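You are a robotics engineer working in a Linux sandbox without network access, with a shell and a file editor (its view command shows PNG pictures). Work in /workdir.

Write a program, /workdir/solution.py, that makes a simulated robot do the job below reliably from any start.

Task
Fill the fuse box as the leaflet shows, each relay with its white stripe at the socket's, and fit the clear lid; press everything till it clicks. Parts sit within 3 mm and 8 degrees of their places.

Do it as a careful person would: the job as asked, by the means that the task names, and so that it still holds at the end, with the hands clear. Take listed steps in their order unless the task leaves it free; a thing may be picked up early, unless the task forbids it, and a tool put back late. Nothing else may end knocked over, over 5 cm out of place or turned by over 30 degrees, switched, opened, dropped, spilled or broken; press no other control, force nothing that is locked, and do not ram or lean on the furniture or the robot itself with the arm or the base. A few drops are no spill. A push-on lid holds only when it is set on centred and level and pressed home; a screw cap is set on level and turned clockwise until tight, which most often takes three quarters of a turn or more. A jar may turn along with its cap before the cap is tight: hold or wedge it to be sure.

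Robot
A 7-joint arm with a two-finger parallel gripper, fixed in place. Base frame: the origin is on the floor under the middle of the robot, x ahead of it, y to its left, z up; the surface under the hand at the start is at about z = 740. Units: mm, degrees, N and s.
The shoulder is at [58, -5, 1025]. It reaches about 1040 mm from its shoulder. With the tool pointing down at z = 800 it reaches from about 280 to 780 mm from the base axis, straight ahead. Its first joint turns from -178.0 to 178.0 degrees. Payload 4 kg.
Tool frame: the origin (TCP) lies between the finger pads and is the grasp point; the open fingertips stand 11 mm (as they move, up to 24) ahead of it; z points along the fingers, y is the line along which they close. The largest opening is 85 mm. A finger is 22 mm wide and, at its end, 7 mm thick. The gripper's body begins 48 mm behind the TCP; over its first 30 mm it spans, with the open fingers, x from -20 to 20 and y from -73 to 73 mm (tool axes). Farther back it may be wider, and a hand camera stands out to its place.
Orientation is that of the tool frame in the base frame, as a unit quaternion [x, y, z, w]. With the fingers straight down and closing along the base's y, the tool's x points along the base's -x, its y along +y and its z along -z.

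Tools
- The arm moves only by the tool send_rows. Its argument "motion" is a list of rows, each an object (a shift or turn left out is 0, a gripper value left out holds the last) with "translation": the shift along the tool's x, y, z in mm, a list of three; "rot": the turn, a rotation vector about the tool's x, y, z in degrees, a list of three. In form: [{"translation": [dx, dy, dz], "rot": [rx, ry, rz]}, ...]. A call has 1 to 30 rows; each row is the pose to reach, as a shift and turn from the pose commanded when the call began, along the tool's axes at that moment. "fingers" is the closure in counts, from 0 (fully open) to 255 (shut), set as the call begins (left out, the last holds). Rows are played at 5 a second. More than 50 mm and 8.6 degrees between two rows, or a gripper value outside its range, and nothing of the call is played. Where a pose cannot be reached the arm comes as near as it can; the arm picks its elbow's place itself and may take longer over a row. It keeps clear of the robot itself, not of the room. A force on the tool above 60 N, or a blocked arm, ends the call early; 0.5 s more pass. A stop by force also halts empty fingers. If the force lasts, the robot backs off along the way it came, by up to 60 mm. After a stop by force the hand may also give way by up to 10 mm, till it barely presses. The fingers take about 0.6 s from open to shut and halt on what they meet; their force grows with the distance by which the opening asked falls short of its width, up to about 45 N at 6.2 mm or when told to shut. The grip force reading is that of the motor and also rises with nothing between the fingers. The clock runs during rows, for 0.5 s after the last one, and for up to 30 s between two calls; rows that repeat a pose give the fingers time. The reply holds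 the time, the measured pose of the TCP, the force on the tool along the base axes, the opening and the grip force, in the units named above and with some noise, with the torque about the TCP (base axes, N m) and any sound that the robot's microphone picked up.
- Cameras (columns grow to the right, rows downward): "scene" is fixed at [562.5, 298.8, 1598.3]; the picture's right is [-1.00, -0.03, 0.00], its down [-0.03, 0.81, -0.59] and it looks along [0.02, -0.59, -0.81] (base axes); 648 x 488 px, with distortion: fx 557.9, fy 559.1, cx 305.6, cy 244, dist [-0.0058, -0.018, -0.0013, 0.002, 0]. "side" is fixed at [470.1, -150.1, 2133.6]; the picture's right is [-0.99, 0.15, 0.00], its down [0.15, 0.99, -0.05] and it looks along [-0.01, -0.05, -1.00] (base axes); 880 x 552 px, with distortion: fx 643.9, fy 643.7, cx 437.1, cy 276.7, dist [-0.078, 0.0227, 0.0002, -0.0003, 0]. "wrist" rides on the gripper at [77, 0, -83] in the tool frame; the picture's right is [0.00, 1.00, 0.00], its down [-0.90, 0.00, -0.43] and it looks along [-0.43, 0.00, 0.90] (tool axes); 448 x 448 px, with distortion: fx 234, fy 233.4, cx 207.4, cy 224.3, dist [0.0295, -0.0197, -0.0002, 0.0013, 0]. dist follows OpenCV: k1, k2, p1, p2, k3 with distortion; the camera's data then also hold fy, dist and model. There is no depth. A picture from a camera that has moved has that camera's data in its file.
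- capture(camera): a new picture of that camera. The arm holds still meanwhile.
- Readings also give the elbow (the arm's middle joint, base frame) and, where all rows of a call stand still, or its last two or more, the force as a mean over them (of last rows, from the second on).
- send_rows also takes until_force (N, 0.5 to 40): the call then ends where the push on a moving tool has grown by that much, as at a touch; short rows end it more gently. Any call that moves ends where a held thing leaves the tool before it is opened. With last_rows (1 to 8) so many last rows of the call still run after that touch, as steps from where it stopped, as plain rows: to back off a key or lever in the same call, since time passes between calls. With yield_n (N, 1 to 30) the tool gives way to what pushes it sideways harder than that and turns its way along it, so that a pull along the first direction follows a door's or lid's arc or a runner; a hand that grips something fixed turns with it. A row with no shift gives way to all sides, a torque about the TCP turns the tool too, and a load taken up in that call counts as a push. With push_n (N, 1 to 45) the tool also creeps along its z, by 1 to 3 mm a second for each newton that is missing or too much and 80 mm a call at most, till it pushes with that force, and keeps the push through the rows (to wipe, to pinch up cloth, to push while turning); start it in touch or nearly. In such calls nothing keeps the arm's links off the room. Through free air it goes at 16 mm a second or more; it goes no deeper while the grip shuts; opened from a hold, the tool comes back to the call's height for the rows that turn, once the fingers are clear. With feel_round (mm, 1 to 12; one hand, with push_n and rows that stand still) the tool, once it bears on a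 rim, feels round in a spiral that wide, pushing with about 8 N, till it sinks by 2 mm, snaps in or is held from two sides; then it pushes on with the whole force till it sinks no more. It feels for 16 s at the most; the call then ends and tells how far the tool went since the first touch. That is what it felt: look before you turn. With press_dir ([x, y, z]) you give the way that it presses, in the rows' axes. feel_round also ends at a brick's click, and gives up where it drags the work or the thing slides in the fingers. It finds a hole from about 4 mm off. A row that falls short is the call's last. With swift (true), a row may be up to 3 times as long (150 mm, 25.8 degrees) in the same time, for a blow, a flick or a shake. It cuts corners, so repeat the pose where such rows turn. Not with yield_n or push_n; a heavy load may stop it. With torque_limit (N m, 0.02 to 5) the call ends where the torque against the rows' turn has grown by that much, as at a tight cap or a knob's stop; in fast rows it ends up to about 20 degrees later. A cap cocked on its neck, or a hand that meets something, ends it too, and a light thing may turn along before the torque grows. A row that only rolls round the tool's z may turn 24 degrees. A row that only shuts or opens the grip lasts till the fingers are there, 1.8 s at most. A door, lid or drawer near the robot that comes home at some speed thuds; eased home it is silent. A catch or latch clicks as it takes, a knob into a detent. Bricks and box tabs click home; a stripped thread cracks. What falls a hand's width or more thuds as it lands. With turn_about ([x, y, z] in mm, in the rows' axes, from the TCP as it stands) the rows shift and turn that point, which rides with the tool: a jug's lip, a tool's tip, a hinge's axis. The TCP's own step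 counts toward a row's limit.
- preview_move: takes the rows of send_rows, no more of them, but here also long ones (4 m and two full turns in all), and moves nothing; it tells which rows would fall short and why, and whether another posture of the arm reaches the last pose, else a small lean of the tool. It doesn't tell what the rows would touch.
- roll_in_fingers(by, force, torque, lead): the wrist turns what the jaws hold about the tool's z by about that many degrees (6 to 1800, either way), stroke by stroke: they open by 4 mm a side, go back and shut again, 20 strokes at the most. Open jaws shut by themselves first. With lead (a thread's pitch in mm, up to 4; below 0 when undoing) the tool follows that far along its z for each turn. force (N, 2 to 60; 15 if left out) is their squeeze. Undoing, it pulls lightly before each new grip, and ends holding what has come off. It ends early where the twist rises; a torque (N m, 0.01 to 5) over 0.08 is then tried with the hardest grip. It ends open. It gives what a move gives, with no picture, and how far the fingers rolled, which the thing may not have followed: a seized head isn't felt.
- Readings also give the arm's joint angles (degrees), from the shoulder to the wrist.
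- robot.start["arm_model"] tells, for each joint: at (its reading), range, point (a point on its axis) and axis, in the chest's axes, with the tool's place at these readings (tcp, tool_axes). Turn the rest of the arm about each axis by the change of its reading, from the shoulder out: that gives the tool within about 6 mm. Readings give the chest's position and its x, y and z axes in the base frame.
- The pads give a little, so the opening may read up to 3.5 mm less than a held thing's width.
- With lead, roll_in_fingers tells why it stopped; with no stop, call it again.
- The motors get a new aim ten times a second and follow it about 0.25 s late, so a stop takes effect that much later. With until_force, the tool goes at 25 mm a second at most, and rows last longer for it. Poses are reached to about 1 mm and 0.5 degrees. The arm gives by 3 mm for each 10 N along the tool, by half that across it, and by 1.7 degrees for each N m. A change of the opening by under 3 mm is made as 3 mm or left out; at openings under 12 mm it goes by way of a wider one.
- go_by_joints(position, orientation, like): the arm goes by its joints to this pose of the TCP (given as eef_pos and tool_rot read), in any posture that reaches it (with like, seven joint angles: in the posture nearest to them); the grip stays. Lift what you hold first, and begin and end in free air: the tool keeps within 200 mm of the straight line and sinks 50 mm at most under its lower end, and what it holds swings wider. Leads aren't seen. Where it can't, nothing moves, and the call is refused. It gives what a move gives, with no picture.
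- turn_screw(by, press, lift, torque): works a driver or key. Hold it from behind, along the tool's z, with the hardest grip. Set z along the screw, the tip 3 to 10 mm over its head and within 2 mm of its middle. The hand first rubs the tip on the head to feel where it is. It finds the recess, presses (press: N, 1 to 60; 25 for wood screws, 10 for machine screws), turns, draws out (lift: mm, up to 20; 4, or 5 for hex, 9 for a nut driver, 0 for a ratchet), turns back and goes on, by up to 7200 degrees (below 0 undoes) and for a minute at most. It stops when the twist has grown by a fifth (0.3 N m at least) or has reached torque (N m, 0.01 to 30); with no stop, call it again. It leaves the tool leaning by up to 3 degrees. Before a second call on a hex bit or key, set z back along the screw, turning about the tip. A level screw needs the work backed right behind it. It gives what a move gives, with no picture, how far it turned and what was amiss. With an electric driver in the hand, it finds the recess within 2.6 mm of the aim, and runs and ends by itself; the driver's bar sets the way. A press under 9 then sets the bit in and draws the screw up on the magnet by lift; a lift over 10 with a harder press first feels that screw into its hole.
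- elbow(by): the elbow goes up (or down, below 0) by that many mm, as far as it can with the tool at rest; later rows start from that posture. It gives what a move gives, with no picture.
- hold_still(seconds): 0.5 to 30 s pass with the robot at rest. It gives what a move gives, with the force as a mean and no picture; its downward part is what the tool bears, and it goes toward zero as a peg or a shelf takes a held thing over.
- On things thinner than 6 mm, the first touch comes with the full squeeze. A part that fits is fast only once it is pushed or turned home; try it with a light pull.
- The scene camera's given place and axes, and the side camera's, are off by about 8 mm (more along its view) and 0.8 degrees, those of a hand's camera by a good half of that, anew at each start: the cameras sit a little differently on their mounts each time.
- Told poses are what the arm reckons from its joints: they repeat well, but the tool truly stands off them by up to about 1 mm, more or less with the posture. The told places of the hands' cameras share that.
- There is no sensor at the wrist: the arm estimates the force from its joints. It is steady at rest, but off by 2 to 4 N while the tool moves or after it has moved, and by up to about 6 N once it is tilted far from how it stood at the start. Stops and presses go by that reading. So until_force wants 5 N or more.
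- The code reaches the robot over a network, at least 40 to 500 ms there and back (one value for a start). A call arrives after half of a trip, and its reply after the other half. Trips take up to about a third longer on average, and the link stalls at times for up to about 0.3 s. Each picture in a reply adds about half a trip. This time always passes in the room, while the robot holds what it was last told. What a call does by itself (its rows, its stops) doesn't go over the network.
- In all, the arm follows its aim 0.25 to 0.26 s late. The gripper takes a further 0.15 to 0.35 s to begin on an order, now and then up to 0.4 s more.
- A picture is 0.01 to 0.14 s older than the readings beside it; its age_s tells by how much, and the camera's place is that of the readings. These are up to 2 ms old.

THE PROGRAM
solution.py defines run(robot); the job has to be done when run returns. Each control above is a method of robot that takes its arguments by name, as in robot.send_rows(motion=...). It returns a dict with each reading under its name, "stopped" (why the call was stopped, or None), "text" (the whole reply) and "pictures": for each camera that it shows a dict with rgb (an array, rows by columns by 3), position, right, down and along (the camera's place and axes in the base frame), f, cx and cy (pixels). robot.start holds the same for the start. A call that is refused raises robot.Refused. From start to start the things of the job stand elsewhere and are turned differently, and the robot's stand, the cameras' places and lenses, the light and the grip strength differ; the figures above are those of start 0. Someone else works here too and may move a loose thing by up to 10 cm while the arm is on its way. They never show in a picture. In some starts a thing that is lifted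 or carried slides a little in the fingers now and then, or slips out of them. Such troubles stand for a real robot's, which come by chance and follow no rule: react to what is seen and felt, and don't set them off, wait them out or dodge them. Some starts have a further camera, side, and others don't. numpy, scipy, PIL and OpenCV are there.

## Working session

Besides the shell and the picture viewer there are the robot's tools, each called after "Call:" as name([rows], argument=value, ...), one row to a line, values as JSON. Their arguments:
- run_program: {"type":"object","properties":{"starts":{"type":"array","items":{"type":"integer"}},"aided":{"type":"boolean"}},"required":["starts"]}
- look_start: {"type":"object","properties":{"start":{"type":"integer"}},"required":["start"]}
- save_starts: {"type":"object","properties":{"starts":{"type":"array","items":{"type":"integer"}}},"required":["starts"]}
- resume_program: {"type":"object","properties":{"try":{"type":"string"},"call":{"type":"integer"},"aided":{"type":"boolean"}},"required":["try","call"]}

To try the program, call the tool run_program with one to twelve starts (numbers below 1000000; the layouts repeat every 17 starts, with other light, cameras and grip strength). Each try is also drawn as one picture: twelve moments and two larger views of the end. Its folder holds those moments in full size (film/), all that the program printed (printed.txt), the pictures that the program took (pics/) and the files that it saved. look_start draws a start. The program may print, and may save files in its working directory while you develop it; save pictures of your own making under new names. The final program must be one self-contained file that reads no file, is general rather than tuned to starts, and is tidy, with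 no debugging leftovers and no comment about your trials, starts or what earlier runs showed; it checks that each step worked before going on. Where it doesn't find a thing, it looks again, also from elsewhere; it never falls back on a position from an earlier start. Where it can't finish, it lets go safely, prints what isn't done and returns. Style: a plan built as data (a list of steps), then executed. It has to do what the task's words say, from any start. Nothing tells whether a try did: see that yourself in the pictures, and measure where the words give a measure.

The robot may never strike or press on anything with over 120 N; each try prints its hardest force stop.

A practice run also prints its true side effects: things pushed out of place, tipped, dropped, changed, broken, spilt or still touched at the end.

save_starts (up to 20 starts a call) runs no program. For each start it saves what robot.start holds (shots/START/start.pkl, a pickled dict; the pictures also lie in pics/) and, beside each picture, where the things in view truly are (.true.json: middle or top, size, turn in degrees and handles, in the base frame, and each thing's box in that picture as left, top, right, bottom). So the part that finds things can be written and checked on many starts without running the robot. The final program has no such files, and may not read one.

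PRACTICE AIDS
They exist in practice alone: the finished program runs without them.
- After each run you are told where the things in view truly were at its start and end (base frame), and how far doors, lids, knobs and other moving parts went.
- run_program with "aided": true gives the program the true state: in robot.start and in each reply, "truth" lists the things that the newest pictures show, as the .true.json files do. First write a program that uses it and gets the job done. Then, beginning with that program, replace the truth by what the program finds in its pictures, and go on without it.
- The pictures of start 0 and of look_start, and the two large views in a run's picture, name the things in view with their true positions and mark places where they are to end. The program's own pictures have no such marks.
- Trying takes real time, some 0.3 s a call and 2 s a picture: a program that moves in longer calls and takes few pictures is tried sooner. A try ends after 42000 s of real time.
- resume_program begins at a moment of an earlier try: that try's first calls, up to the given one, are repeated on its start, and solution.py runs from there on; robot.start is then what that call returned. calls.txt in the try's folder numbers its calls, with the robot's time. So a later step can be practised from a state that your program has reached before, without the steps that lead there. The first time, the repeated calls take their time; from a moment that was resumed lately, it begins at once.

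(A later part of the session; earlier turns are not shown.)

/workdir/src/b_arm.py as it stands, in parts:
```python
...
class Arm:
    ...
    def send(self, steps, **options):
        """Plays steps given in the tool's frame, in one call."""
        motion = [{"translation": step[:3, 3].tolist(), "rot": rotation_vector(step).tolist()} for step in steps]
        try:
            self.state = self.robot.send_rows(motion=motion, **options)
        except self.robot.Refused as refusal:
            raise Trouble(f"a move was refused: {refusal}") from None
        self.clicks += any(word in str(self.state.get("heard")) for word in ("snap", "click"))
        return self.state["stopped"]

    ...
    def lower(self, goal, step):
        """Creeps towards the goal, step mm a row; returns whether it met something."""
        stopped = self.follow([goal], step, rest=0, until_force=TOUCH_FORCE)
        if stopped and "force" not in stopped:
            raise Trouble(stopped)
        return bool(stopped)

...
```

```bash
cd /workdir && grep -v "found\|go_by_joints\|fit_box" runs/014_start5/trace.txt | sed 's/send_rows //; s/stopped in row [0-9]*: the force.*/touch/; s/until_force/uf/' | cut -c1-170 | grep -v "confirm\|release (" | head -330 | awk 'NR<=75 || NR>=1000'
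```

```text
[57] STEP grey relay into LAMP
[90]   inspect #44 pic21 grey relay (-265.3,-100.4,17.7) tilt 0 ERR (0.3,-0.3,1.3) tilt 0 yaw 0 13
[90]   pick cost 2.5 w 28.0 op 46.0 tilt 0>0 to (-57.0,27.0,56.3) up 1
[111]    carry #60 pic23 grey relay (-57.0,26.5,87.0) tilt 0 ERR (0.8,0.6,1.6) tilt 1 yaw -0 op 27.9 shift (0.0,-0.0,-0.1) 0.1
[111]    box_in (-0.2,-0.1,-0.4)
[118]     #68 {'uf': 6.0} (-56.9,27.2,92.0) F (0.0,0.2,0.8) op 27.9  touch
[122]     #69 {'push_n': 15} (-56.9,27.0,88.5) F (-2.9,2.2,14.5) op 27.9  
[123]     #70 {'push_n': 25} (-56.9,27.3,87.7) F (-6.7,3.6,24.5) op 27.9  
[125]     #71 {'push_n': 35} (-57.0,27.3,82.0) F (-8.7,6.8,33.2) op 27.9 snap 
[127]     #72 {'push_n': 2} (-57.0,27.5,82.1) F (1.2,-0.5,3.9) op 27.9  
[128]   press_home True (0.2,0.7,-0.9)
[131]    box_in (-0.4,-0.0,0.1)
[131]   height pic24 -0.4 grey relay (-57.0,27.0,50.8) tilt 0 ERR (0.1,0.3,1.4) tilt 0 yaw -0
[131] STEP blue relay into FAN
[148]   inspect #83 pic27 blue relay (-129.7,-177.4,7.4) tilt 91 ERR (0.0,0.3,0.1) tilt 90 yaw -3 14
[148]   pick cost 6.4 w 28.0 op 46.0 tilt 40>55 to (50.0,-125.0,23.5) up 1
[176]    carry #100 pic29 blue relay (50.0,-125.3,57.3) tilt 0 ERR (0.1,-0.0,-0.0) tilt 0 yaw -0 op 27.9 shift (-0.2,-0.0,-0.1) 0.8
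[177]     #102 {'uf': 6.0} (71.5,-124.7,30.4) F (-0.6,0.6,0.2) op 27.9  touch
[205]   inspect #112 pic32 blue relay (50.5,-124.8,17.2) tilt 0 ERR (-0.0,-0.2,0.9) tilt 0 yaw -0 13
[205]   pick cost 1.5 w 28.0 op 46.0 tilt 0>0 to (-19.0,27.0,56.3) up 1
[234]    carry #129 pic34 blue relay (-18.7,26.5,87.1) tilt 1 ERR (0.2,-0.2,0.8) tilt 0 yaw 0 op 27.9 shift (-0.1,0.0,-0.0) 1.1
[234]    box_in (-0.5,-0.0,-0.4)
[240]     #136 {'uf': 6.0} (-18.8,27.1,91.5) F (-0.2,0.2,1.7) op 27.9  touch
[244]     #137 {'push_n': 15} (-18.5,27.2,89.1) F (-3.9,2.8,14.4) op 27.9  
[246]     #138 {'push_n': 25} (-18.5,27.1,86.9) F (-7.5,5.5,24.6) op 27.9  
[248]     #139 {'push_n': 35} (-19.0,27.1,81.4) F (-10.5,7.4,32.4) op 27.9 snap 
[249]     #140 {'push_n': 2} (-19.0,27.0,81.4) F (-2.0,0.7,4.4) op 27.9  
[250]   press_home True (-0.0,0.0,-1.0)
[253]    box_in (-0.3,0.1,-0.3)
[253]   height pic35 -0.9 blue relay (-19.0,27.0,50.8) tilt 0 ERR (0.6,-0.4,1.4) tilt 0 yaw -0
[253] STEP grey relay into HORN
[269]   inspect #150 pic38 grey relay (-343.6,-106.8,12.9) tilt 90 ERR (0.4,1.1,0.5) tilt 90 yaw -62 13
[269]   pick cost 1.5 w 28.0 op 46.0 tilt 0>0 to (-300.0,-125.0,14.0) up 0
[290]    carry #166 pic40 grey relay (-302.6,-120.7,53.8) tilt 90 ERR (0.4,-0.1,0.4) tilt 90 yaw -65 op 27.9 shift (-0.4,-0.0,0.2) 0.3
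[291]     #168 {'uf': 6.0} (-300.2,-124.1,27.7) F (1.0,0.8,1.1) op 27.9  touch
[312]   inspect #178 pic43 grey relay (-303.0,-120.1,13.0) tilt 90 ERR (-0.0,0.5,0.7) tilt 90 yaw 9 13
[312]   pick cost 6.3 w 28.0 op 46.0 tilt 45>45 to (-300.0,-125.0,23.5) up 1
[343]    carry #193 pic45 grey relay (-299.8,-124.3,58.6) tilt 0 ERR (0.4,0.5,1.2) tilt 0 yaw 0 op 27.9 shift (-0.1,0.0,0.2) 0.2
[344]     #195 {'uf': 6.0} (-314.2,-132.9,35.4) F (1.7,1.1,0.6) op 27.9  touch
[367]   inspect #205 pic48 grey relay (-300.2,-124.5,17.3) tilt 0 ERR (-0.0,0.3,0.9) tilt 0 yaw 1 13
[367]   pick cost 1.5 w 28.0 op 46.0 tilt 0>0 to (19.0,27.0,56.3) up 1
[388]    carry #219 pic50 grey relay (18.6,26.6,86.3) tilt 1 ERR (0.8,-0.1,-0.0) tilt 0 yaw 0 op 27.9 shift (0.5,-0.0,0.4) 1.1
[388]    box_in (-0.2,-0.2,-0.4)
[393]     #224 {'uf': 6.0} (21.3,26.7,89.8) F (-0.9,0.0,1.0) op 27.9  touch
[396]     #225 {'push_n': 15} (21.0,26.6,87.2) F (-4.7,2.8,14.3) op 27.9  
[398]     #226 {'push_n': 25} (21.0,26.9,85.7) F (-7.8,5.6,25.2) op 27.9  
[400]     #227 {'push_n': 35} (20.3,27.0,81.2) F (-10.4,8.1,35.0) op 27.9 snap 
[402]     #228 {'push_n': 2} (20.4,27.0,81.2) F (-1.3,1.4,5.1) op 27.9  
[403]   press_home True (-0.2,0.4,-1.1)
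[405]    box_in (-0.3,-0.1,-0.4)
[405]   height pic51 -0.9 grey relay (19.0,27.0,50.8) tilt 0 ERR (0.4,-0.4,1.4) tilt 0 yaw -0
[405] STEP orange relay into A/C
[420]   inspect #238 pic54 orange relay (-205.1,-100.3,17.5) tilt 0 ERR (0.3,0.4,1.1) tilt 0 yaw 1 13
[420]   pick cost 1.5 w 28.0 op 46.0 tilt 0>0 to (57.0,27.0,56.3) up 1
[442]    carry #254 pic56 orange relay (57.0,26.2,87.3) tilt 1 ERR (0.2,0.1,1.0) tilt 1 yaw 0 op 27.9 shift (-0.4,0.0,0.1) 0.6
[442]    box_in (-0.3,0.2,-0.4)
[448]     #261 {'uf': 6.0} (56.6,26.8,91.8) F (-0.2,0.9,2.6) op 27.9  touch
[450]     #262 {'push_n': 15} (56.6,26.6,89.0) F (-3.0,3.7,14.1) op 27.9  
[452]     #263 {'push_n': 25} (56.9,27.0,86.5) F (-6.4,7.6,24.1) op 27.9  
[454]     #264 {'push_n': 35} (56.6,27.5,85.0) F (-9.6,10.3,34.6) op 27.9  
[456]     #265 {'push_n': 45} (56.6,27.4,79.8) F (-13.0,14.1,44.4) op 27.9 snap 
[457]     #266 {'push_n': 2} (56.6,27.4,79.8) F (-1.5,3.3,6.5) op 27.9  
[459]   press_home True (-0.2,0.4,-2.3)
[462]    box_in (-0.2,0.5,-0.2)
[462]   height pic57 -0.9 orange relay (57.0,27.0,50.8) tilt 0 ERR (0.2,-0.5,1.4) tilt 0 yaw -0
[462] STEP yellow 60 A fuse
[478]   inspect #277 pic60 yellow fuse (237.3,-121.8,5.5) tilt 90 ERR (0.8,0.5,1.2) tilt 90 yaw 0 13
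[478]   pick cost 12.7 w 14.0 op 32.0 tilt 30>60 to (-50.0,-125.0,12.0) up 1
[499]    carry #287 pic62 yellow fuse (-49.4,-125.3,52.6) tilt 1 ERR (-0.2,0.0,1.3) tilt 0 yaw -0 op 14.1 shift (0.1,0.0,0.1) 0.5
[500]     #289 {'uf': 6.0} (-74.2,-124.8,23.6) F (2.8,1.5,-0.3) op 14.1  touch
[530]   inspect #300 pic65 yellow fuse (-50.1,-124.9,11.3) tilt 0 ERR (-0.2,-0.3,0.9) tilt 0 yaw 0 13
[530]   pick cost 2.3 w 14.0 op 32.0 tilt 0>0 to (-66.0,-26.0,44.0) up 1
[554]     #313 {} (-52.2,-105.5,100.7) F (0.2,2.4,0.5) op 0.0  stopped in row 4: the held thing left the tool; the commanded pose is 
[555] TROUBLE in travel stopped in row 4: the held thing left the tool; the commanded pose is now the measured one
[570] SURVEY ['red fuse(131.8,32.8,6.0)', 'pink fuse(257.0,-34.2,5.7)', 'pink fuse(175.9,-157.1,5.7)', 'green fuse(291.9,-64.1,6.0)', 'green fuse(219.4,-91.7,5.5)', 'blue
```

```bash
cd /workdir && for s in 5 0 15 14; do echo == $s; grep "carry\|press_home\|height\|TROUBLE\|FINGER" runs/014_start$s/trace.txt | sed 's/ op [0-9.]* / /' | grep -v "not where it was\|closed to 48\|nowhere" | awk '/carry/{printf "\n%s", $0; next} {printf " | %s", $0}' | sed 's/  */ /g; s/\[[0-9]*\] press_home/PH/g; s/\[[0-9]*\] height pic[0-9]* \([-0-9.None]*\).*ERR/H \1/; s/carry //' | cut -c1-230 | grep "PH\|TROUBLE"; done
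```

```text
== 5
[111] #60 pic23 grey relay (-57.0,26.5,87.0) tilt 0 ERR (0.8,0.6,1.6) tilt 1 yaw -0 shift (0.0,-0.0,-0.1) 0.1 | PH True (0.2,0.7,-0.9) | H -0.4 (0.1,0.3,1.4) tilt 0 yaw -0
[234] #129 pic34 blue relay (-18.7,26.5,87.1) tilt 1 ERR (0.2,-0.2,0.8) tilt 0 yaw 0 shift (-0.1,0.0,-0.0) 1.1 | PH True (-0.0,0.0,-1.0) | H -0.9 (0.6,-0.4,1.4) tilt 0 yaw -0
[388] #219 pic50 grey relay (18.6,26.6,86.3) tilt 1 ERR (0.8,-0.1,-0.0) tilt 0 yaw 0 shift (0.5,-0.0,0.4) 1.1 | PH True (-0.2,0.4,-1.1) | H -0.9 (0.4,-0.4,1.4) tilt 0 yaw -0
[442] #254 pic56 orange relay (57.0,26.2,87.3) tilt 1 ERR (0.2,0.1,1.0) tilt 1 yaw 0 shift (-0.4,0.0,0.1) 0.6 | PH True (-0.2,0.4,-2.3) | H -0.9 (0.2,-0.5,1.4) tilt 0 yaw -0
[499] #287 pic62 yellow fuse (-49.4,-125.3,52.6) tilt 1 ERR (-0.2,0.0,1.3) tilt 0 yaw -0 shift (0.1,0.0,0.1) 0.5 | [555] TROUBLE in travel stopped in row 4: the held thing left the tool; the commanded pose is now the measured one
[637] #364 pic84 yellow fuse (-65.7,-25.7,77.1) tilt 0 ERR (0.6,0.6,0.8) tilt 0 yaw -0 shift (-0.0,0.0,-0.0) 0.0 | PH True (-0.2,0.1,-0.9) | H -1.0 (0.9,-0.3,1.6) tilt 0 yaw -0 | [701] TROUBLE in travel stopped in row 20: the held
[864] #477 pic109 red fuse (-43.2,-25.9,78.1) tilt 0 ERR (1.1,-0.2,2.8) tilt 0 yaw 0 shift (0.4,-0.0,0.1) 0.3 | PH True (0.5,-0.0,0.3) | H -0.4 (0.3,-0.4,1.6) tilt 0 yaw -0
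[988] #543 pic120 green fuse (-23.1,-26.3,78.1) tilt 0 ERR (-0.0,-0.7,0.8) tilt 0 yaw 0 shift (0.1,0.0,0.0) 0.0 | PH True (-0.4,-0.3,-1.0) | H -1.4 (1.1,-0.4,1.6) tilt 0 yaw -0
[1095] #601 pic131 pink fuse (-0.3,-26.3,78.7) tilt 1 ERR (0.1,0.7,0.4) tilt 0 yaw -0 shift (-0.1,-0.0,-0.1) 0.1 | PH True (-0.2,0.3,-0.9) | H -0.5 (0.5,-0.4,1.6) tilt 0 yaw -0
[1206] #666 pic142 green fuse (21.5,-25.8,77.3) tilt 0 ERR (0.1,0.5,0.9) tilt 0 yaw -0 shift (0.2,0.0,0.0) 0.0 | PH True (-0.2,-0.1,-0.9) | H -0.9 (0.5,-1.1,1.6) tilt 0 yaw -0
[1376] #758 pic158 blue fuse (44.2,-25.9,78.4) tilt 0 ERR (0.1,0.4,1.0) tilt 0 yaw -0 shift (0.4,0.0,0.1) 0.1 | PH True (0.2,-0.0,-1.2) | H -0.9 (0.6,-0.4,1.6) tilt 0 yaw -0
[1480] #817 pic169 pink fuse (66.6,-26.5,77.4) tilt 1 ERR (1.3,-0.3,2.1) tilt 0 yaw 0 shift (0.6,0.0,0.2) 0.3 | PH True (1.0,0.1,0.2) | H -0.9 (0.7,-1.2,1.6) tilt 1 yaw -0
[1538] #850 pic175 clear lid (1.8,0.9,109.1) tilt 1 ERR (1.6,0.3,5.8) tilt 0 yaw 0 shift (-1.3,-0.0,-0.0) 0.5 | PH None (1.2,1.2,5.2)
[1570] #863 pic176 clear lid (-1.3,0.3,110.3) tilt 1 ERR (1.3,-0.2,5.9) tilt 1 yaw 0 shift (-1.0,-0.0,-0.0) 0.6 | PH None (0.7,-0.0,5.2)
[1604] #878 pic177 clear lid (-0.6,-0.1,109.0) tilt 1 ERR (1.3,-1.3,5.6) tilt 2 yaw 1 shift (-0.8,-0.0,0.2) 0.1 | PH None (-0.3,0.9,4.5) | [1636] TROUBLE in advance it does not go into its socket
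[1690] #922 pic183 clear lid (-0.6,-0.0,109.1) tilt 1 ERR (-0.1,0.1,0.8) tilt 0 yaw 0 shift (0.1,-0.0,0.3) 0.4 | PH True (-0.9,0.6,-0.6) | H -1.1 (0.5,-1.3,1.4) tilt 0 yaw -0
== 0
[109] #58 pic23 grey relay (-57.9,26.5,86.1) tilt 0 ERR (-0.1,0.3,-1.0) tilt 1 yaw -0 shift (-0.3,0.0,-0.0) 0.2 | PH True (-0.7,0.4,-1.0) | H -0.4 (0.8,-0.6,-0.3) tilt 0 yaw -0
[215] #121 pic34 blue relay (-19.4,25.9,86.4) tilt 1 ERR (0.2,-0.4,-0.7) tilt 1 yaw -0 shift (0.3,-0.0,0.2) 0.6 | PH True (-0.6,0.6,-1.5) | H -0.6 (0.6,-0.7,-0.3) tilt 0 yaw 1
[340] #183 pic45 grey relay (19.1,26.7,86.9) tilt 0 ERR (-0.2,-0.3,-0.3) tilt 1 yaw 0 shift (0.2,-0.0,0.4) 0.4 | PH True (-0.5,0.5,-1.8) | H -0.5 (0.4,-0.7,-0.3) tilt 0 yaw -0
[399] #218 pic51 orange relay (57.0,27.3,86.7) tilt 1 ERR (0.2,-0.5,-1.4) tilt 1 yaw 0 shift (0.1,-0.0,0.4) 0.5 | PH True (-0.1,0.5,-1.4) | H -0.5 (0.2,-0.8,-0.3) tilt 0 yaw -0
[508] #277 pic62 yellow fuse (-66.3,-26.9,77.6) tilt 1 ERR (-0.1,0.7,-0.5) tilt 1 yaw -1 shift (-0.3,0.0,-0.0) 0.5 | PH True (-0.4,0.4,0.1) | H 0.3 (0.9,-0.6,-0.1) tilt 0 yaw -0
[611] #335 pic73 red fuse (-43.7,-25.7,78.6) tilt 1 ERR (0.5,-0.3,-0.5) tilt 1 yaw -0 shift (0.1,-0.0,0.0) 0.0 | PH True (0.1,0.2,-0.3) | H -1.0 (1.0,-1.3,-0.1) tilt 0 yaw -0
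[740] #399 pic84 green fuse (-21.8,-25.9,78.0) tilt 0 ERR (-0.2,-0.5,-0.2) tilt 0 yaw -0 shift (0.1,-0.0,0.1) 0.1 | PH True (-0.2,-0.1,0.0) | H -0.9 (1.0,-0.6,-0.1) tilt 0 yaw -0
[854] #459 pic95 pink fuse (0.7,-26.4,77.4) tilt 0 ERR (0.4,-0.4,-0.7) tilt 0 yaw -0 shift (0.1,0.0,-0.0) 0.2 | PH True (0.5,0.5,-0.1) | H 0.1 (0.4,-0.7,-0.1) tilt 0 yaw -0
[967] #519 pic106 green fuse (21.7,-26.1,78.0) tilt 1 ERR (0.2,-0.1,-0.1) tilt 0 yaw -0 shift (0.4,-0.0,0.1) 0.4 | PH True (-0.8,0.0,-0.2) | H -0.9 (1.2,-0.7,-0.1) tilt 0 yaw -0
[1077] #580 pic117 blue fuse (44.7,-25.9,78.4) tilt 0 ERR (0.6,0.1,-0.7) tilt 0 yaw 1 shift (0.2,0.0,0.0) 0.2 | PH True (0.7,0.5,-0.4) | H -0.9 (0.6,-0.7,-0.1) tilt 0 yaw -0
[1256] #674 pic133 pink fuse (66.0,-25.6,78.5) tilt 1 ERR (-0.1,-0.3,-0.6) tilt 1 yaw -0 shift (0.2,-0.0,-0.0) 0.2 | PH True (-0.2,0.1,-0.1) | H -1.1 (0.6,-1.5,-0.1) tilt 0 yaw -0 | [1667] TROUBLE in do too many tries
== 15
[122] #56 pic23 grey relay (-57.0,27.4,87.2) tilt 0 ERR (0.8,0.0,-0.3) tilt 0 yaw -0 shift (0.3,0.0,-0.3) 0.4 | PH True (-0.1,0.5,-0.1) | H -0.5 (-0.7,-0.3,-0.7) tilt 1 yaw -0
[293] #138 pic39 blue relay (-19.3,26.4,87.0) tilt 1 ERR (-0.4,-0.3,0.5) tilt 2 yaw 0 shift (0.3,0.0,0.2) 0.7 | PH False (-0.2,3.6,1.3) | H 1.0 (-0.2,-1.1,-0.7) tilt 1 yaw -0
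[456] #205 pic51 grey relay (19.2,26.7,87.4) tilt 0 ERR (-0.1,0.0,-0.2) tilt 1 yaw 0 shift (0.2,0.0,-0.2) 0.4 | PH False (0.5,0.7,5.9) | H 4.5 (0.4,-1.8,-0.7) tilt 1 yaw -0
[539] #247 pic58 orange relay (56.5,26.6,85.6) tilt 1 ERR (-1.0,-0.1,-0.9) tilt 0 yaw -0 shift (0.3,0.0,-0.3) 0.8 | PH False (0.2,1.5,4.8) | H 4.6 (-0.5,-2.5,-5.7) tilt 1 yaw -0 | [590] TROUBLE in advance it did not click | [604] 
== 14
[153] #62 pic23 grey relay (-57.5,26.7,86.6) tilt 1 ERR (-0.8,0.3,-0.4) tilt 1 yaw 0 shift (0.6,0.0,0.3) 0.9 | PH True (-1.3,0.1,-1.3) | H -1.1 (-0.3,0.6,-0.3) tilt 0 yaw -1
[298] #126 pic34 blue relay (-18.8,26.2,87.2) tilt 0 ERR (-0.1,0.8,-0.9) tilt 1 yaw 0 shift (0.1,0.0,0.0) 0.6 | PH True (-0.6,-0.0,-0.5) | H -0.1 (-0.3,0.6,-0.3) tilt 0 yaw 0
[421] #186 pic45 grey relay (18.4,27.1,86.4) tilt 1 ERR (0.1,0.8,-1.7) tilt 0 yaw 0 shift (0.5,0.0,0.4) 0.9 | PH True (-0.7,-0.1,-1.3) | H -0.8 (-0.3,0.7,-0.3) tilt 0 yaw 0 | [729] TROUBLE in do too many tries
```

```bash
cd /workdir && f() { grep -v "found\|go_by_joints\|fit_box\|box_in" runs/$1/trace.txt | sed 's/send_rows //; s/stopped in row [0-9]*: the force.*/touch/; s/until_force/uf/; s/  */ /g' | cut -c1-${2:-150}; }; echo == 15; f 014_start15 | awk '/pick cost.*to \((-57|-19|19|57).0,27/{p=1} /STEP/{p=0} p' | grep -v "confirm\|SURVEY\|nowhere\|not where" | head -75; echo == 5 lid; f 014_start5 | sed -n '/STEP clear lid/,$p' | head -50
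```

```text
== 15
[98] pick cost 4.9 w 28.0 op 46.0 tilt 15>15 to (-57.0,27.0,56.3) up 1
[122] carry #56 pic23 grey relay (-57.0,27.4,87.2) tilt 0 ERR (0.8,0.0,-0.3) tilt 0 yaw -0 op 28.1 shift (0.3,0.0,-0.3) 0.4
[130] #62 {'uf': 6.0} (-56.5,21.8,93.1) F (0.9,1.6,2.4) op 28.1 touch
[133] #63 {'push_n': 15} (-56.7,21.8,90.3) F (-3.8,3.9,12.2) op 28.1 
[135] #64 {'push_n': 25} (-56.7,21.8,88.9) F (-8.8,7.5,24.1) op 28.1 
[137] #65 {'push_n': 35} (-56.9,22.2,83.7) F (-13.1,11.3,33.3) op 28.1 snap 
[139] #66 {'push_n': 2} (-56.9,22.4,83.8) F (-2.5,3.6,6.9) op 28.1 
[141] press_home True (-0.1,0.5,-0.1)
[141] release (-56.9,27.8,50.5)
[144] height pic24 -0.5 grey relay (-57.0,27.0,50.8) tilt 0 ERR (-0.7,-0.3,-0.7) tilt 1 yaw -0
[274] pick cost 7.4 w 28.0 op 46.0 tilt 10>10 to (-19.0,27.0,56.3) up 1
[293] carry #138 pic39 blue relay (-19.3,26.4,87.0) tilt 1 ERR (-0.4,-0.3,0.5) tilt 2 yaw 0 op 28.1 shift (0.3,0.0,0.2) 0.7
[299] #142 {'uf': 6.0} (-19.1,18.0,96.4) F (0.0,0.7,1.3) op 28.1 touch
[302] #143 {'push_n': 12, 'feel_round': 4} (-19.5,18.4,94.7) F (-8.9,9.5,10.7) op 28.1 
[320] #144 {'push_n': 15} (-19.5,18.5,94.6) F (-10.9,11.0,15.4) op 28.1 
[322] #145 {'push_n': 25} (-19.6,18.4,93.0) F (-15.4,14.3,24.6) op 28.1 
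[324] #146 {'push_n': 35} (-19.5,18.7,92.0) F (-18.9,16.5,33.7) op 28.1 
[326] #147 {'push_n': 45} (-19.2,20.2,87.2) F (-20.4,19.1,42.0) op 28.1 
[328] #148 {'push_n': 2} (-19.2,20.5,87.3) F (-10.0,10.9,12.1) op 28.1 
[329] press_home False (-0.2,3.6,1.3)
[329] release (-19.5,30.5,51.8)
[333] height pic40 1.0 blue relay (-19.0,27.0,50.8) tilt 0 ERR (-0.2,-1.1,-2.7) tilt 1 yaw -0
[342] #155 {'uf': 6.0} (-18.8,28.6,95.6) F (0.6,2.2,1.2) op 0.0 touch
[346] #156 {'push_n': 15} (-18.7,28.8,95.4) F (-5.3,7.3,15.0) op 0.0 
[348] #157 {'push_n': 25} (-18.7,29.2,93.7) F (-8.6,8.3,23.4) op 0.0 snap 
[350] #158 {'push_n': 2} (-18.8,29.4,93.8) F (-1.8,2.4,6.3) op 0.0 
[355] FINGERTIPS True
[355] height pic41 0.2 blue relay (-19.0,27.0,50.8) tilt 0 ERR (-0.2,-1.1,-0.7) tilt 1 yaw -0
[429] pick cost 7.8 w 28.0 op 46.0 tilt 10>10 to (19.0,27.0,56.3) up 1
[456] carry #205 pic51 grey relay (19.2,26.7,87.4) tilt 0 ERR (-0.1,0.0,-0.2) tilt 1 yaw 0 op 28.1 shift (0.2,0.0,-0.2) 0.4
[461] #209 {'uf': 6.0} (18.6,25.2,90.5) F (2.1,0.0,1.3) op 28.1 touch
[464] #210 {'push_n': 15} (18.7,25.0,88.2) F (-2.0,4.2,13.7) op 28.1 
[467] #211 {'push_n': 25} (18.9,25.1,88.0) F (-6.9,8.4,24.2) op 28.1 
[469] #212 {'push_n': 35} (19.3,25.1,87.9) F (-11.2,12.2,34.3) op 28.1 
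[471] #213 {'push_n': 45} (19.6,25.2,87.7) F (-15.2,15.7,44.5) op 28.1 
[473] #214 {'push_n': 2} (19.5,25.2,87.8) F (-3.6,4.6,13.0) op 28.1 
[474] press_home False (0.5,0.7,5.9)
[474] release (19.0,28.3,56.5)
[478] height pic52 4.5 grey relay (19.0,27.0,50.8) tilt 0 ERR (-0.3,-1.1,-5.7) tilt 0 yaw -0
[485] #221 {'uf': 6.0} (18.7,30.0,98.2) F (-0.5,2.1,2.1) op 0.0 touch
[488] #222 {'push_n': 15} (18.6,30.1,98.0) F (-4.8,6.0,14.6) op 0.0 
[490] #223 {'push_n': 25} (18.6,30.0,97.9) F (-7.4,9.5,25.2) op 0.0 
[493] #224 {'push_n': 35} (18.6,30.3,97.0) F (-11.6,12.1,35.3) op 0.0 
[495] #225 {'push_n': 45} (18.3,30.8,93.3) F (-15.5,15.3,44.4) op 0.0 snap 
[497] #226 {'push_n': 2} (18.3,31.0,93.6) F (-2.6,5.4,13.7) op 0.0 
[502] FINGERTIPS True
[502] height pic53 -0.1 grey relay (19.0,27.0,50.8) tilt 0 ERR (0.4,-1.8,-0.7) tilt 1 yaw -0
[516] pick cost 7.3 w 28.0 op 46.0 tilt 10>10 to (57.0,27.0,56.3) up 1
[539] carry #247 pic58 orange relay (56.5,26.6,85.6) tilt 1 ERR (-1.0,-0.1,-0.9) tilt 0 yaw -0 op 28.1 shift (0.3,0.0,-0.3) 0.8
[549] #255 {'uf': 6.0} (56.7,24.2,92.9) F (2.2,0.4,2.0) op 28.1 touch
[552] #256 {'push_n': 15} (57.1,24.0,90.7) F (-0.9,4.7,14.4) op 28.1 
[555] #257 {'push_n': 25} (57.0,23.8,89.0) F (-5.5,6.7,24.5) op 28.1 
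[557] #258 {'push_n': 35} (57.1,24.0,88.0) F (-9.3,9.5,34.7) op 28.1 
[559] #259 {'push_n': 45} (57.3,24.2,87.8) F (-13.7,13.4,45.4) op 28.1 
[561] #260 {'push_n': 2} (57.2,24.4,87.9) F (-2.1,1.7,12.1) op 28.1 
[562] press_home False (0.2,1.5,4.8)
[562] release (57.0,29.5,55.4)
[566] height pic59 4.6 orange relay (57.0,27.0,50.8) tilt 0 ERR (0.2,-1.8,-5.7) tilt 0 yaw -0
[573] #267 {'uf': 6.0} (56.7,29.6,98.7) F (0.2,0.9,1.2) op 0.0 touch
[576] #268 {'push_n': 15} (56.7,29.6,98.6) F (-4.2,4.9,14.8) op 0.0 
[579] #269 {'push_n': 25} (56.7,29.6,98.5) F (-7.7,8.6,24.6) op 0.0 
[581] #270 {'push_n': 35} (56.7,29.8,97.7) F (-10.4,12.7,34.1) op 0.0 
[583] #271 {'push_n': 45} (57.1,30.5,98.3) F (-1.6,4.1,4.4) op 0.0 stopped in row 6: the arm was blocked (hand on something outside); the
[585] #272 {'push_n': 2} (57.2,31.0,98.4) F (-0.2,2.0,3.2) op 0.0 
[590] FINGERTIPS False
[590] height pic60 3.7 orange relay (57.0,27.0,50.8) tilt 0 ERR (-0.5,-2.5,-5.7) tilt 1 yaw -0
[590] TROUBLE in advance it did not click
[604] inspect #281 pic63 orange relay (56.7,29.1,56.1) tilt 1 ERR (-0.8,-0.4,-0.4) tilt 1 yaw 0 13
[604] TROUBLE in advance there is no way to grip it
[620] inspect #287 pic66 orange relay (56.6,29.0,55.5) tilt 1 ERR (-0.9,-0.5,-1.0) tilt 1 yaw 0 14
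[620] TROUBLE in advance there is no way to grip it
[637] inspect #294 pic69 orange relay (56.3,29.2,56.0) tilt 1 ERR (-1.3,-0.3,-0.5) tilt 1 yaw 0 14
[637] TROUBLE in advance there is no way to grip it
[652] inspect #300 pic72 orange relay (56.3,29.2,56.3) tilt 2 ERR (-1.2,-0.3,-0.3) tilt 1 yaw 0 14
[652] TROUBLE in advance there is no way to grip it
== 5 lid
[1504] STEP clear lid
[1517] inspect #837 pic173 clear lid (-271.6,31.4,31.5) tilt 0 ERR (-0.2,0.0,1.1) tilt 0 yaw 0 16
[1517] pick cost 2.5 w 14.0 op 32.0 tilt 10>10 to (0.0,0.0,50.0) up 1
[1524] confirm pic174 clear lid (-271.4,31.6,31.4) tilt 0 ERR (-0.1,0.1,1.1) tilt 0 yaw -0
[1538] carry #850 pic175 clear lid (1.8,0.9,109.1) tilt 1 ERR (1.6,0.3,5.8) tilt 0 yaw 0 op 14.1 shift (-1.3,-0.0,-0.0) 0.5
[1544] #856 {'uf': 6.0} (2.6,0.6,109.4) F (0.2,-0.2,3.3) op 14.1 touch
[1546] #857 {'push_n': 12, 'feel_round': 4} (3.8,0.7,108.8) F (3.7,1.2,4.9) op 14.1 
[1564] #858 {'push_n': 15} (3.8,0.8,108.7) F (1.5,2.9,13.3) op 14.1 
[1565] #859 {'push_n': 2} (3.8,0.6,108.8) F (3.5,1.3,0.8) op 14.1 
[1566] press_home None (1.2,1.2,5.2)
[1570] carry #863 pic176 clear lid (-1.3,0.3,110.3) tilt 1 ERR (1.3,-0.2,5.9) tilt 1 yaw 0 op 14.1 shift (-1.0,-0.0,-0.0) 0.6
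[1578] #871 {'uf': 6.0} (2.9,0.4,109.0) F (0.0,-1.5,1.9) op 14.1 touch
[1581] #872 {'push_n': 12, 'feel_round': 4} (3.5,1.1,108.7) F (0.6,0.1,6.0) op 14.3 
[1598] #873 {'push_n': 15} (3.4,1.2,108.6) F (-1.3,1.4,13.2) op 14.3 
[1600] #874 {'push_n': 2} (3.3,1.1,108.7) F (2.6,-1.0,2.0) op 14.3 
[1601] press_home None (0.7,-0.0,5.2)
[1604] carry #878 pic177 clear lid (-0.6,-0.1,109.0) tilt 1 ERR (1.3,-1.3,5.6) tilt 2 yaw 1 op 14.1 shift (-0.8,-0.0,0.2) 0.1
[1613] #886 {'uf': 6.0} (3.7,0.5,108.7) F (0.1,0.1,1.5) op 14.1 touch
[1615] #887 {'push_n': 12, 'feel_round': 4} (2.9,0.8,108.0) F (-1.6,-1.8,7.5) op 14.1 
[1632] #888 {'push_n': 15} (3.0,1.2,108.0) F (-3.8,-0.3,13.8) op 14.1 
[1634] #889 {'push_n': 2} (3.0,0.6,108.2) F (-0.6,-3.2,0.1) op 14.1 
[1635] press_home None (-0.3,0.9,4.5)
[1636] TROUBLE in advance it does not go into its socket
[1642] carry #895 pic178 clear lid (-249.9,-90.0,71.9) tilt 1 ERR (0.8,0.9,4.5) tilt 1 yaw 0 op 14.1 shift (-1.1,-0.0,0.1) 0.4
[1643] #897 {'uf': 6.0} (-246.8,-90.0,81.2) F (-0.3,0.7,0.7) op 14.1 touch
[1645] release (-249.6,-90.0,35.3)
[1664] inspect #907 pic181 clear lid (-250.4,-89.9,31.3) tilt 0 ERR (1.1,0.2,0.9) tilt 0 yaw -0 16
[1664] pick cost 1.1 w 14.0 op 32.0 tilt 0>0 to (0.0,0.0,50.0) up 1
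[1672] confirm pic182 clear lid (-250.9,-90.0,31.4) tilt 0 ERR (0.6,0.2,1.0) tilt 0 yaw -0
[1690] carry #922 pic183 clear lid (-0.6,-0.0,109.1) tilt 1 ERR (-0.1,0.1,0.8) tilt 0 yaw 0 op 14.1 shift (0.1,-0.0,0.3) 0.4
[1699] #930 {'uf': 6.0} (-0.5,0.3,102.2) F (3.0,-0.1,1.9) op 14.1 touch
[1702] #931 {'push_n': 15} (-0.4,0.9,102.0) F (1.7,1.7,13.2) op 14.1 
[1704] #932 {'push_n': 25} (-1.3,0.8,101.2) F (-2.6,5.8,23.8) op 14.1 snap 
[1706] #933 {'push_n': 2} (-1.2,0.7,101.2) F (4.5,0.5,1.7) op 14.1 
[1707] press_home True (-0.9,0.6,-0.6)
[1707] release (-0.8,0.8,57.2)
[1710] height pic184 -1.1 clear lid (0.0,0.0,57.8) tilt 0 ERR (0.5,-1.3,1.4) tilt 0 yaw -0
```

```bash
cd /workdir && sed -n '254,258p' runs/014_start15/calls.txt | cut -c1-200; cat > solution.py <<'EOF'
import numpy as np
from scipy.spatial.transform import Rotation
def run(robot):
    s = robot.start
    R = Rotation.from_quat(s["tool_rot"]).as_matrix()
    p0 = np.array(s["eef_pos"]); out = (p0 - (58, -5, 0)) * (1, 1, 0); out /= np.linalg.norm(out); side = np.cross((0, 0, 1), out)
    A = np.array([out, side, (0, 0, 1)])
    def show(tag, r):
        print(tag, (A @ (r["eef_pos"] - p0)).round(1), "F", (A @ r["wrist_force"]).round(1), "T", (A @ r["wrist_torque"]).round(2), r.get("heard", ""), (r["stopped"] or "")[:60])
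    def rows(v, n=3): return [{"translation": (R.T @ A.T @ np.array(v, float)).tolist()}] * n
    show("rest", robot.hold_still(seconds=0.5))
    for tilt in (0, 8, 16):
        d = R.T @ A.T @ (-np.sin(np.radians(tilt)), 0, -np.cos(np.radians(tilt)))
        for f in (10, 20, 2):
            show(f"tilt {tilt} f {f}", robot.send_rows(motion=rows((0, 0, 0), 6), push_n=f, press_dir=d.tolist()))
    d = R.T @ (0, 0, -1)
    show("f20", robot.send_rows(motion=rows((0, 0, 0), 6), push_n=20, press_dir=d.tolist()))
    for v in ((-1, 0, 0), (-1, 0, 0), (0, 1, 0), (0, -1, 0), (0, 0, -2), (0, 0, -2), (0, 0, 4)):
        show(f"step {v}", robot.send_rows(motion=rows(v)))
    d = R.T @ A.T @ (-np.sin(np.radians(10)), 0, -np.cos(np.radians(10)))
    for f in (25, 30, 35, 40, 45):
        r = robot.send_rows(motion=rows((0, 0, 0), 6), push_n=f, press_dir=d.tolist()); show(f"f {f}", r)
        if r.get("heard"): break
    print(r["text"])
EOF
```

```text
254 549.3 s send_rows
255 552.5 s send_rows
256 554.6 s send_rows
257 556.7 s send_rows
258 558.7 s send_rows
```

Call:
resume_program(try="014_start15", call=255)

```text
start 15: the program ran to its end; ended at 596 s after 23 calls; force stops 0; side effects: fb relay3 is still touched; fb relay2 is still touched; picture: runs/015_start15/film.png
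truly, at the start (base frame, mm): grey relay middle [711.0, -223.0, 767.0], turned -135.0 degrees; blue relay middle [534.0, -322.0, 763.0], turned 141.0 degrees; grey relay middle [671.0, -146.0, 757.0], turned 135.0 degrees; orange relay middle [669.0, -266.0, 767.0], turned -135.0 degrees; yellow fuse middle [316.0, -515.0, 751.0], turned 78.0 degrees; red fuse middle [454.0, -567.0, 755.0], turned 102.0 degrees; green fuse middle [366.0, -643.0, 755.0], turned -34.0 degrees; pink fuse middle [403.0, -501.0, 755.0], turned 30.0 degrees; green fuse middle [363.0, -506.0, 755.0], turned -77.0 degrees; blue fuse middle [305.0, -556.0, 755.0], turned -31.0 degrees; pink fuse middle [401.0, -607.0, 755.0], turned 42.0 degrees; clear lid middle [803.0, -344.0, 781.0], turned 70.0 degrees
truly, at the end (base frame, mm): grey relay middle [655.0, -462.0, 800.0], turned -135.0 degrees; blue relay middle [629.0, -489.0, 800.0], turned -134.0 degrees; grey relay middle [602.0, -515.0, 800.0], turned -135.0 degrees; orange relay middle [574.0, -542.0, 804.0], turned -135.0 degrees; yellow fuse middle [316.0, -515.0, 750.0], turned 79.0 degrees; red fuse middle [455.0, -568.0, 755.0], turned 102.0 degrees; green fuse middle [367.0, -644.0, 755.0], turned -34.0 degrees; pink fuse middle [404.0, -501.0, 755.0], turned 31.0 degrees; green fuse middle [364.0, -507.0, 755.0], turned -77.0 degrees; blue fuse middle [306.0, -557.0, 755.0], turned -31.0 degrees; pink fuse middle [402.0, -608.0, 755.0], turned 42.0 degrees; clear lid middle [803.0, -345.0, 781.0], turned 70.0 degrees; engine fuse box middle [596.0, -483.0, 777.0], turned -135.0 degrees; fuse box board middle [585.0, -472.0, 744.0], turned -135.0 degrees; white fuse middle [458.0, -627.0, 761.0], turned -135.0 degrees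; fuse box leaflet middle [774.0, -668.0, 873.0], turned -135.0 degrees
rest [-0.3 -0.1  0.2] F [3.3 2.9 1.2] T [-0.22  0.14 -0.01]  
tilt 0 f 10 [-0.4 -0.1 -1.2] F [0.3 3.5 8.9] T [-0.2   0.27 -0.04]  
tilt 0 f 20 [-0.4 -0.1 -3.5] F [-5.6  2.3 19.5] T [-0.01  0.28 -0.03]  
tilt 0 f 2 [-0.3 -0.1 -3.5] F [2.9 2.2 1.6] T [-0.02 -0.08 -0.03]  
tilt 8 f 10 [-0.4 -0.  -3.5] F [-0.2  1.6  9.5] T [-0.07  0.04 -0.02]  
tilt 8 f 20 [-0.7 -0.  -3.6] F [-3.8  2.1 20.1] T [-0.11  0.08 -0.03]  
tilt 8 f 2 [-0.4 -0.1 -3.5] F [2.1 2.8 1.7] T [-0.18 -0.14 -0.05]  
tilt 16 f 10 [-0.6 -0.1 -3.5] F [0.7 2.6 9.4] T [-0.21 -0.07 -0.08]  
tilt 16 f 20 [-1.1 -0.1 -3.8] F [ 0.7  1.6 19.5] T [-0.19  0.07 -0.1 ]  
tilt 16 f 2 [-0.3 -0.  -3.7] F [2.  2.4 2.5] T [-0.13 -0.09 -0.08]  
f20 [-0.4 -0.1 -3.7] F [-6.4  2.3 19.4] T [-0.13  0.2  -0.09]  
step (-1, 0, 0) [-0.4 -0.  -3.8] F [-5.3  1.8 19.2] T [-0.15  0.22 -0.07]  
step (-1, 0, 0) [-0.6 -0.  -3.8] F [-3.9  2.5 19. ] T [-0.19  0.17 -0.01]  
step (0, 1, 0) [-0.6  0.1 -3.8] F [-2.5  2.  18.5] T [-0.23  0.12 -0.01]  
step (0, -1, 0) [-0.6 -0.  -3.9] F [-3.4  2.6 18.9] T [-0.22  0.15 -0.01]  
step (0, 0, -2) [-0.6 -0.  -3.9] F [-4.6  2.5 21. ] T [-0.19  0.19 -0.01]  
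step (0, 0, -2) [-0.6 -0.  -4. ] F [-5.5  2.5 23.4] T [-0.19  0.28  0.  ]  
step (0, 0, 4) [-0.5 -0.1 -4. ] F [-3.3  2.5 18.9] T [-0.17  0.19 -0.01]  
f 25 [-0.8 -0.  -4.2] F [-4.   2.8 25.2] T [-0.25  0.34  0.06]  
f 30 [-1.  -0.3 -4.9] F [-5.8  2.2 31.5] T [-0.1   0.29  0.05]  
f 35 [-1.3 -0.4 -5.1] F [-6.1  2.1 35.6] T [0.   0.32 0.02]  
f 40 [-1.3 -0.7 -4.5] F [-2.1  1.4  2. ] T [-0.15 -0.02  0.01]  stopped in row 6: the arm was blocked (hand on something out
f 45 [-1.6 -1.  -5.3] F [-13.3   1.5  39.5] T [0.06 0.42 0.06]  
time_s: 595.9
eef_pos: [569.8, -538.2, 836.1]
tool_rot: [0.918, -0.381, 0.105, 0.034]
wrist_force: [-8.1, 10.6, 39.5]
mean force: [-4.55, 7.1, 24.11]
wrist_torque: [0.34, 0.25, 0.06]
opening: 28.1
grasp_force: 43.6
joint angles: [-49.4, 62.6, -6.8, 42.9, 5.3, 62.2, -0.1]
elbow: [299.2, -287.0, 1218.9]
joints allow a turn about the tool's z of: [190.0, -190.0]
chest position: [-1.0, 0.7, 1025.0]
chest axes: [[1.0, 0.0, 0.0009], [0.0, 1.0, -0.0009], [-0.0009, 0.0009, 1.0]]
stops so far: 1
```

```bash
cd /workdir && cat > solution.py <<'EOF'
import numpy as np
from scipy.spatial.transform import Rotation
def run(robot):
    s = robot.start
    R = Rotation.from_quat(s["tool_rot"]).as_matrix()
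    p0 = np.array(s["eef_pos"]); out = (p0 - (58, -5, 0)) * (1, 1, 0); out /= np.linalg.norm(out); side = np.cross((0, 0, 1), out)
    A = np.array([out, side, (0, 0, 1)])
    def show(tag, r):
        print(tag, r["time_s"], (A @ (r["eef_pos"] - p0)).round(1), "F", (A @ r["wrist_force"]).round(1), r.get("heard", ""), (r["stopped"] or "")[:260])
        return r
    def rows(*vs): return [{"translation": (R.T @ A.T @ np.array(v, float)).tolist()} for v in vs]
    show("rest", robot.hold_still(seconds=0.5))
    d = np.array((-np.sin(np.radians(15)), 0, -np.cos(np.radians(15))))
    total = 0
    for step in (10, 10, 10, 5, 3, 3, 3, 3, 3, 3, 3, 3):
        total += step
        r = show(f"to {total}", robot.send_rows(motion=rows(d * step, d * step)))
        if r.get("heard") or r["stopped"]: break
    if r["stopped"]:
        for total in (44, 48, 52, 56, 60):
            r = show(f"quick {total}", robot.send_rows(motion=rows(d * 15, d * 30, d * total, d * total)))
            if r.get("heard"): break
            if not r["stopped"]: show("back", robot.send_rows(motion=rows(-d * total / 2, -d * total)))
EOF
```

```text
(no output)
```

Call:
resume_program(try="014_start15", call=255)

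```text
start 15: the program ran to its end; ended at 572 s after 12 calls; force stops 3, the hardest at 75 N; side effects: fb relay3 is still touched; picture: runs/016_start15/film.png
truly, at the start (base frame, mm): grey relay middle [711.0, -223.0, 767.0], turned -135.0 degrees; blue relay middle [534.0, -322.0, 763.0], turned 141.0 degrees; grey relay middle [671.0, -146.0, 757.0], turned 135.0 degrees; orange relay middle [669.0, -266.0, 767.0], turned -135.0 degrees; yellow fuse middle [316.0, -515.0, 751.0], turned 78.0 degrees; red fuse middle [454.0, -567.0, 755.0], turned 102.0 degrees; green fuse middle [366.0, -643.0, 755.0], turned -34.0 degrees; pink fuse middle [403.0, -501.0, 755.0], turned 30.0 degrees; green fuse middle [363.0, -506.0, 755.0], turned -77.0 degrees; blue fuse middle [305.0, -556.0, 755.0], turned -31.0 degrees; pink fuse middle [401.0, -607.0, 755.0], turned 42.0 degrees; clear lid middle [803.0, -344.0, 781.0], turned 70.0 degrees
truly, at the end (base frame, mm): grey relay middle [655.0, -462.0, 800.0], turned -135.0 degrees; blue relay middle [628.0, -488.0, 800.0], turned -135.0 degrees; grey relay middle [601.0, -515.0, 800.0], turned -134.0 degrees; orange relay middle [574.0, -542.0, 805.0], turned -135.0 degrees; yellow fuse middle [316.0, -515.0, 750.0], turned 79.0 degrees; red fuse middle [455.0, -568.0, 755.0], turned 102.0 degrees; green fuse middle [367.0, -644.0, 755.0], turned -34.0 degrees; pink fuse middle [404.0, -501.0, 755.0], turned 30.0 degrees; green fuse middle [364.0, -507.0, 755.0], turned -77.0 degrees; blue fuse middle [306.0, -556.0, 755.0], turned -31.0 degrees; pink fuse middle [402.0, -608.0, 755.0], turned 42.0 degrees; clear lid middle [803.0, -345.0, 781.0], turned 70.0 degrees; engine fuse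 box middle [596.0, -483.0, 777.0], turned -135.0 degrees; fuse box board middle [585.0, -472.0, 744.0], turned -135.0 degrees; white fuse middle [458.0, -627.0, 761.0], turned -135.0 degrees; fuse box leaflet middle [774.0, -668.0, 873.0], turned -135.0 degrees
rest 553.9 [-0.3 -0.1  0.2] F [3.3 2.9 1.2]  
to 10 555.1 [-0.9  0.1 -1.2] F [3.1 2.4 8.6]  
to 20 556.4 [-1.6 -0.  -3.8] F [ 3.3  2.  15.8]  
to 30 557.7 [-1.8 -0.  -4.1] F [ 1.7  2.4 24.2]  
to 35 559.0 [-1.8 -0.2 -4.7] F [ 1.6  2.5 30. ]  
to 38 560.2 [-1.8 -0.2 -4.7] F [ 1.4  1.9 32.6]  
to 41 562.0 [-1.8 -0.3 -4.8] F [-1.6  1.5  3.7]  stopped in row 2: the arm was blocked (hand on something outside); the commanded pose is now the measured one
quick 44 564.2 [-2.5 -0.7 -5. ] F [0.2 0.8 3.7]  stopped in row 4: the arm was blocked (hand on something outside); the commanded pose is now the measured one
quick 48 566.4 [-2.8 -1.2 -5.4] F [-2.6  1.3  3.3]  stopped in row 4: the arm was blocked (hand on something outside); the commanded pose is now the measured one
quick 52 568.2 [-3.6 -1.6 -5.6] F [-2.2  2.   2.4]  stopped in row 4: the force on the tool passed its limit at 60 N (the readings are from after the stop); the commanded pose is now the measured one
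quick 56 569.9 [-3.9 -1.7 -5.6] F [-3.9  1.8  3.5]  stopped in row 4: the force on the tool passed its limit at 68 N (the readings are from after the stop); the commanded pose is now the measured one
quick 60 571.5 [-3.9 -1.8 -5.6] F [-3.2  0.4  3.9]  stopped in row 4: the force on the tool passed its limit at 75 N (the readings are from after the stop); the commanded pose is now the measured one
```

```bash
cd /workdir && cat > solution.py <<'EOF'
import numpy as np
from scipy.spatial.transform import Rotation as Ro
def run(robot):
    s = robot.start
    R = Ro.from_quat(s["tool_rot"]).as_matrix()
    p0 = np.array(s["eef_pos"]); out = (p0 - (58, -5, 0)) * (1, 1, 0); out /= np.linalg.norm(out); side = np.cross((0, 0, 1), out)
    A = np.array([out, side, (0, 0, 1)])
    print("tool axes in out/side/up", (A @ R).T.round(2).tolist())
    def rot(r): return A @ (Ro.from_quat(r["tool_rot"]) * Ro.from_matrix(R).inv()).as_rotvec(degrees=True)
    def show(tag, r, pic=False):
        t = [(t["centre"], t["tilt"], t["yaw"]) for t in robot.capture(camera="wrist")["truth"] if t["name"] == "orange relay"] if pic else ""
        print(tag, (A @ (r["eef_pos"] - p0)).round(1), "rot", rot(r).round(1), "F", (A @ r["wrist_force"]).round(1), "T", (A @ r["wrist_torque"]).round(2), r.get("heard", ""), (r["stopped"] or "")[:50], t)
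        return r
    def rows(v, w=np.zeros(3), n=3): return [{"translation": (R.T @ A.T @ np.array(v, float)).tolist(), "rot": (R.T @ A.T @ w).tolist()}] * n
    r = show("rest", robot.hold_still(seconds=0.5), True)
    d = np.array((-np.sin(np.radians(15)), 0, -np.cos(np.radians(15))))
    total = 0
    for step in (10, 10, 8, 4, 0, 3, 2, 0, 2, 2):
        total += step
        r = show(f"to {total}", robot.send_rows(motion=rows(d * step, -rot(r))), step == 0)
        if r.get("heard") or r["stopped"]: break
    show("end", robot.hold_still(seconds=0.5), True)
EOF
```

```text
(no output)
```

Call:
resume_program(try="014_start15", call=255, aided=true)

```text
start 15: the program ran to its end; ended at 573 s after 16 calls; force stops 0; side effects: fb relay3 is still touched; picture: runs/017_start15/film.png
truly, at the start (base frame, mm): grey relay middle [711.0, -223.0, 767.0], turned -135.0 degrees; blue relay middle [534.0, -322.0, 763.0], turned 141.0 degrees; grey relay middle [671.0, -146.0, 757.0], turned 135.0 degrees; orange relay middle [669.0, -266.0, 767.0], turned -135.0 degrees; yellow fuse middle [316.0, -515.0, 751.0], turned 78.0 degrees; red fuse middle [454.0, -567.0, 755.0], turned 102.0 degrees; green fuse middle [366.0, -643.0, 755.0], turned -34.0 degrees; pink fuse middle [403.0, -501.0, 755.0], turned 30.0 degrees; green fuse middle [363.0, -506.0, 755.0], turned -77.0 degrees; blue fuse middle [305.0, -556.0, 755.0], turned -31.0 degrees; pink fuse middle [401.0, -607.0, 755.0], turned 42.0 degrees; clear lid middle [803.0, -344.0, 781.0], turned 70.0 degrees
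truly, at the end (base frame, mm): grey relay middle [655.0, -461.0, 800.0], turned -135.0 degrees; blue relay middle [628.0, -488.0, 800.0], turned -134.0 degrees; grey relay middle [601.0, -515.0, 800.0], turned -135.0 degrees; orange relay middle [574.0, -542.0, 805.0], turned -135.0 degrees; yellow fuse middle [316.0, -515.0, 750.0], turned 79.0 degrees; red fuse middle [455.0, -568.0, 755.0], turned 102.0 degrees; green fuse middle [367.0, -644.0, 755.0], turned -34.0 degrees; pink fuse middle [404.0, -501.0, 755.0], turned 30.0 degrees; green fuse middle [364.0, -507.0, 755.0], turned -77.0 degrees; blue fuse middle [306.0, -556.0, 755.0], turned -31.0 degrees; pink fuse middle [402.0, -608.0, 755.0], turned 42.0 degrees; clear lid middle [803.0, -345.0, 781.0], turned 70.0 degrees; engine fuse box middle [596.0, -482.0, 777.0], turned -135.0 degrees; fuse box board middle [585.0, -472.0, 744.0], turned -135.0 degrees; white fuse middle [457.0, -627.0, 761.0], turned -135.0 degrees; fuse box leaflet middle [774.0, -668.0, 873.0], turned -135.0 degrees
tool axes in out/side/up [[0.99, 0.02, 0.17], [0.02, -1.0, -0.0], [0.17, 0.01, -0.99]]
rest [-0.3 -0.1  0.2] rot [ 0.1 -0.2  0. ] F [3.3 2.9 1.2] T [-0.22  0.14 -0.01]   [([575.0, -542.0, 809.0], 0, -135.0)]
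to 10 [-0.9  0.1 -1. ] rot [-0.1 -0.7 -0. ] F [4.4 0.4 7.9] T [0.03 0.09 0.07]   
to 20 [-0.4 -0.1 -3.7] rot [ 0.  -0.6 -0.1] F [ 3.5  1.1 14.6] T [ 0.02 -0.14  0.06]   
to 28 [-0.4 -0.1 -4.1] rot [ 0.  -0.6 -0.1] F [ 2.7  1.  21.5] T [ 0.05 -0.3   0.03]   
to 32 [-0.4 -0.3 -4.5] rot [ 0.1 -0.3  0.4] F [ 4.4  2.  24. ] T [-0.16 -0.4   0.02]   
to 32 [-0.4  0.1 -4.6] rot [-0.3 -0.1 -0. ] F [ 3.5  2.2 24.4] T [-0.23 -0.37  0.09]   [([575.0, -542.0, 804.0], 0, -135.0)]
to 35 [-0.3 -0.  -4.6] rot [-0.2  0.  -0.1] F [ 3.8  2.7 26.4] T [-0.29 -0.35  0.05]   
to 37 [-0.5 -0.6 -4.8] rot [ 0.6 -0.1 -0.1] F [ 6.   1.6 28.5] T [-0.01 -0.31  0.11]   
to 37 [-0.6 -0.3 -4.9] rot [ 0.1 -0.2 -0.1] F [ 5.8  1.7 28.8] T [ 0.11 -0.41  0.  ]   [([574.0, -542.0, 804.0], 0, -135.0)]
to 39 [-0.3 -0.4 -4.9] rot [0.1 0.1 0.2] F [ 5.4  1.4 31.1] T [ 0.1  -0.27 -0.02]   
to 41 [-0.5 -0.4 -4.2] rot [ 0.2 -0.2  0.3] F [0.4 2.8 2.1] T [-0.17  0.14 -0.04]  stopped in row 3: the arm was blocked (hand on som 
end [-0.5 -0.4 -4.1] rot [ 0.1 -0.2  0.3] F [-0.3  2.5  2.8] T [-0.22  0.13 -0.04]   [([574.0, -542.0, 805.0], 0, -135.0)]
```

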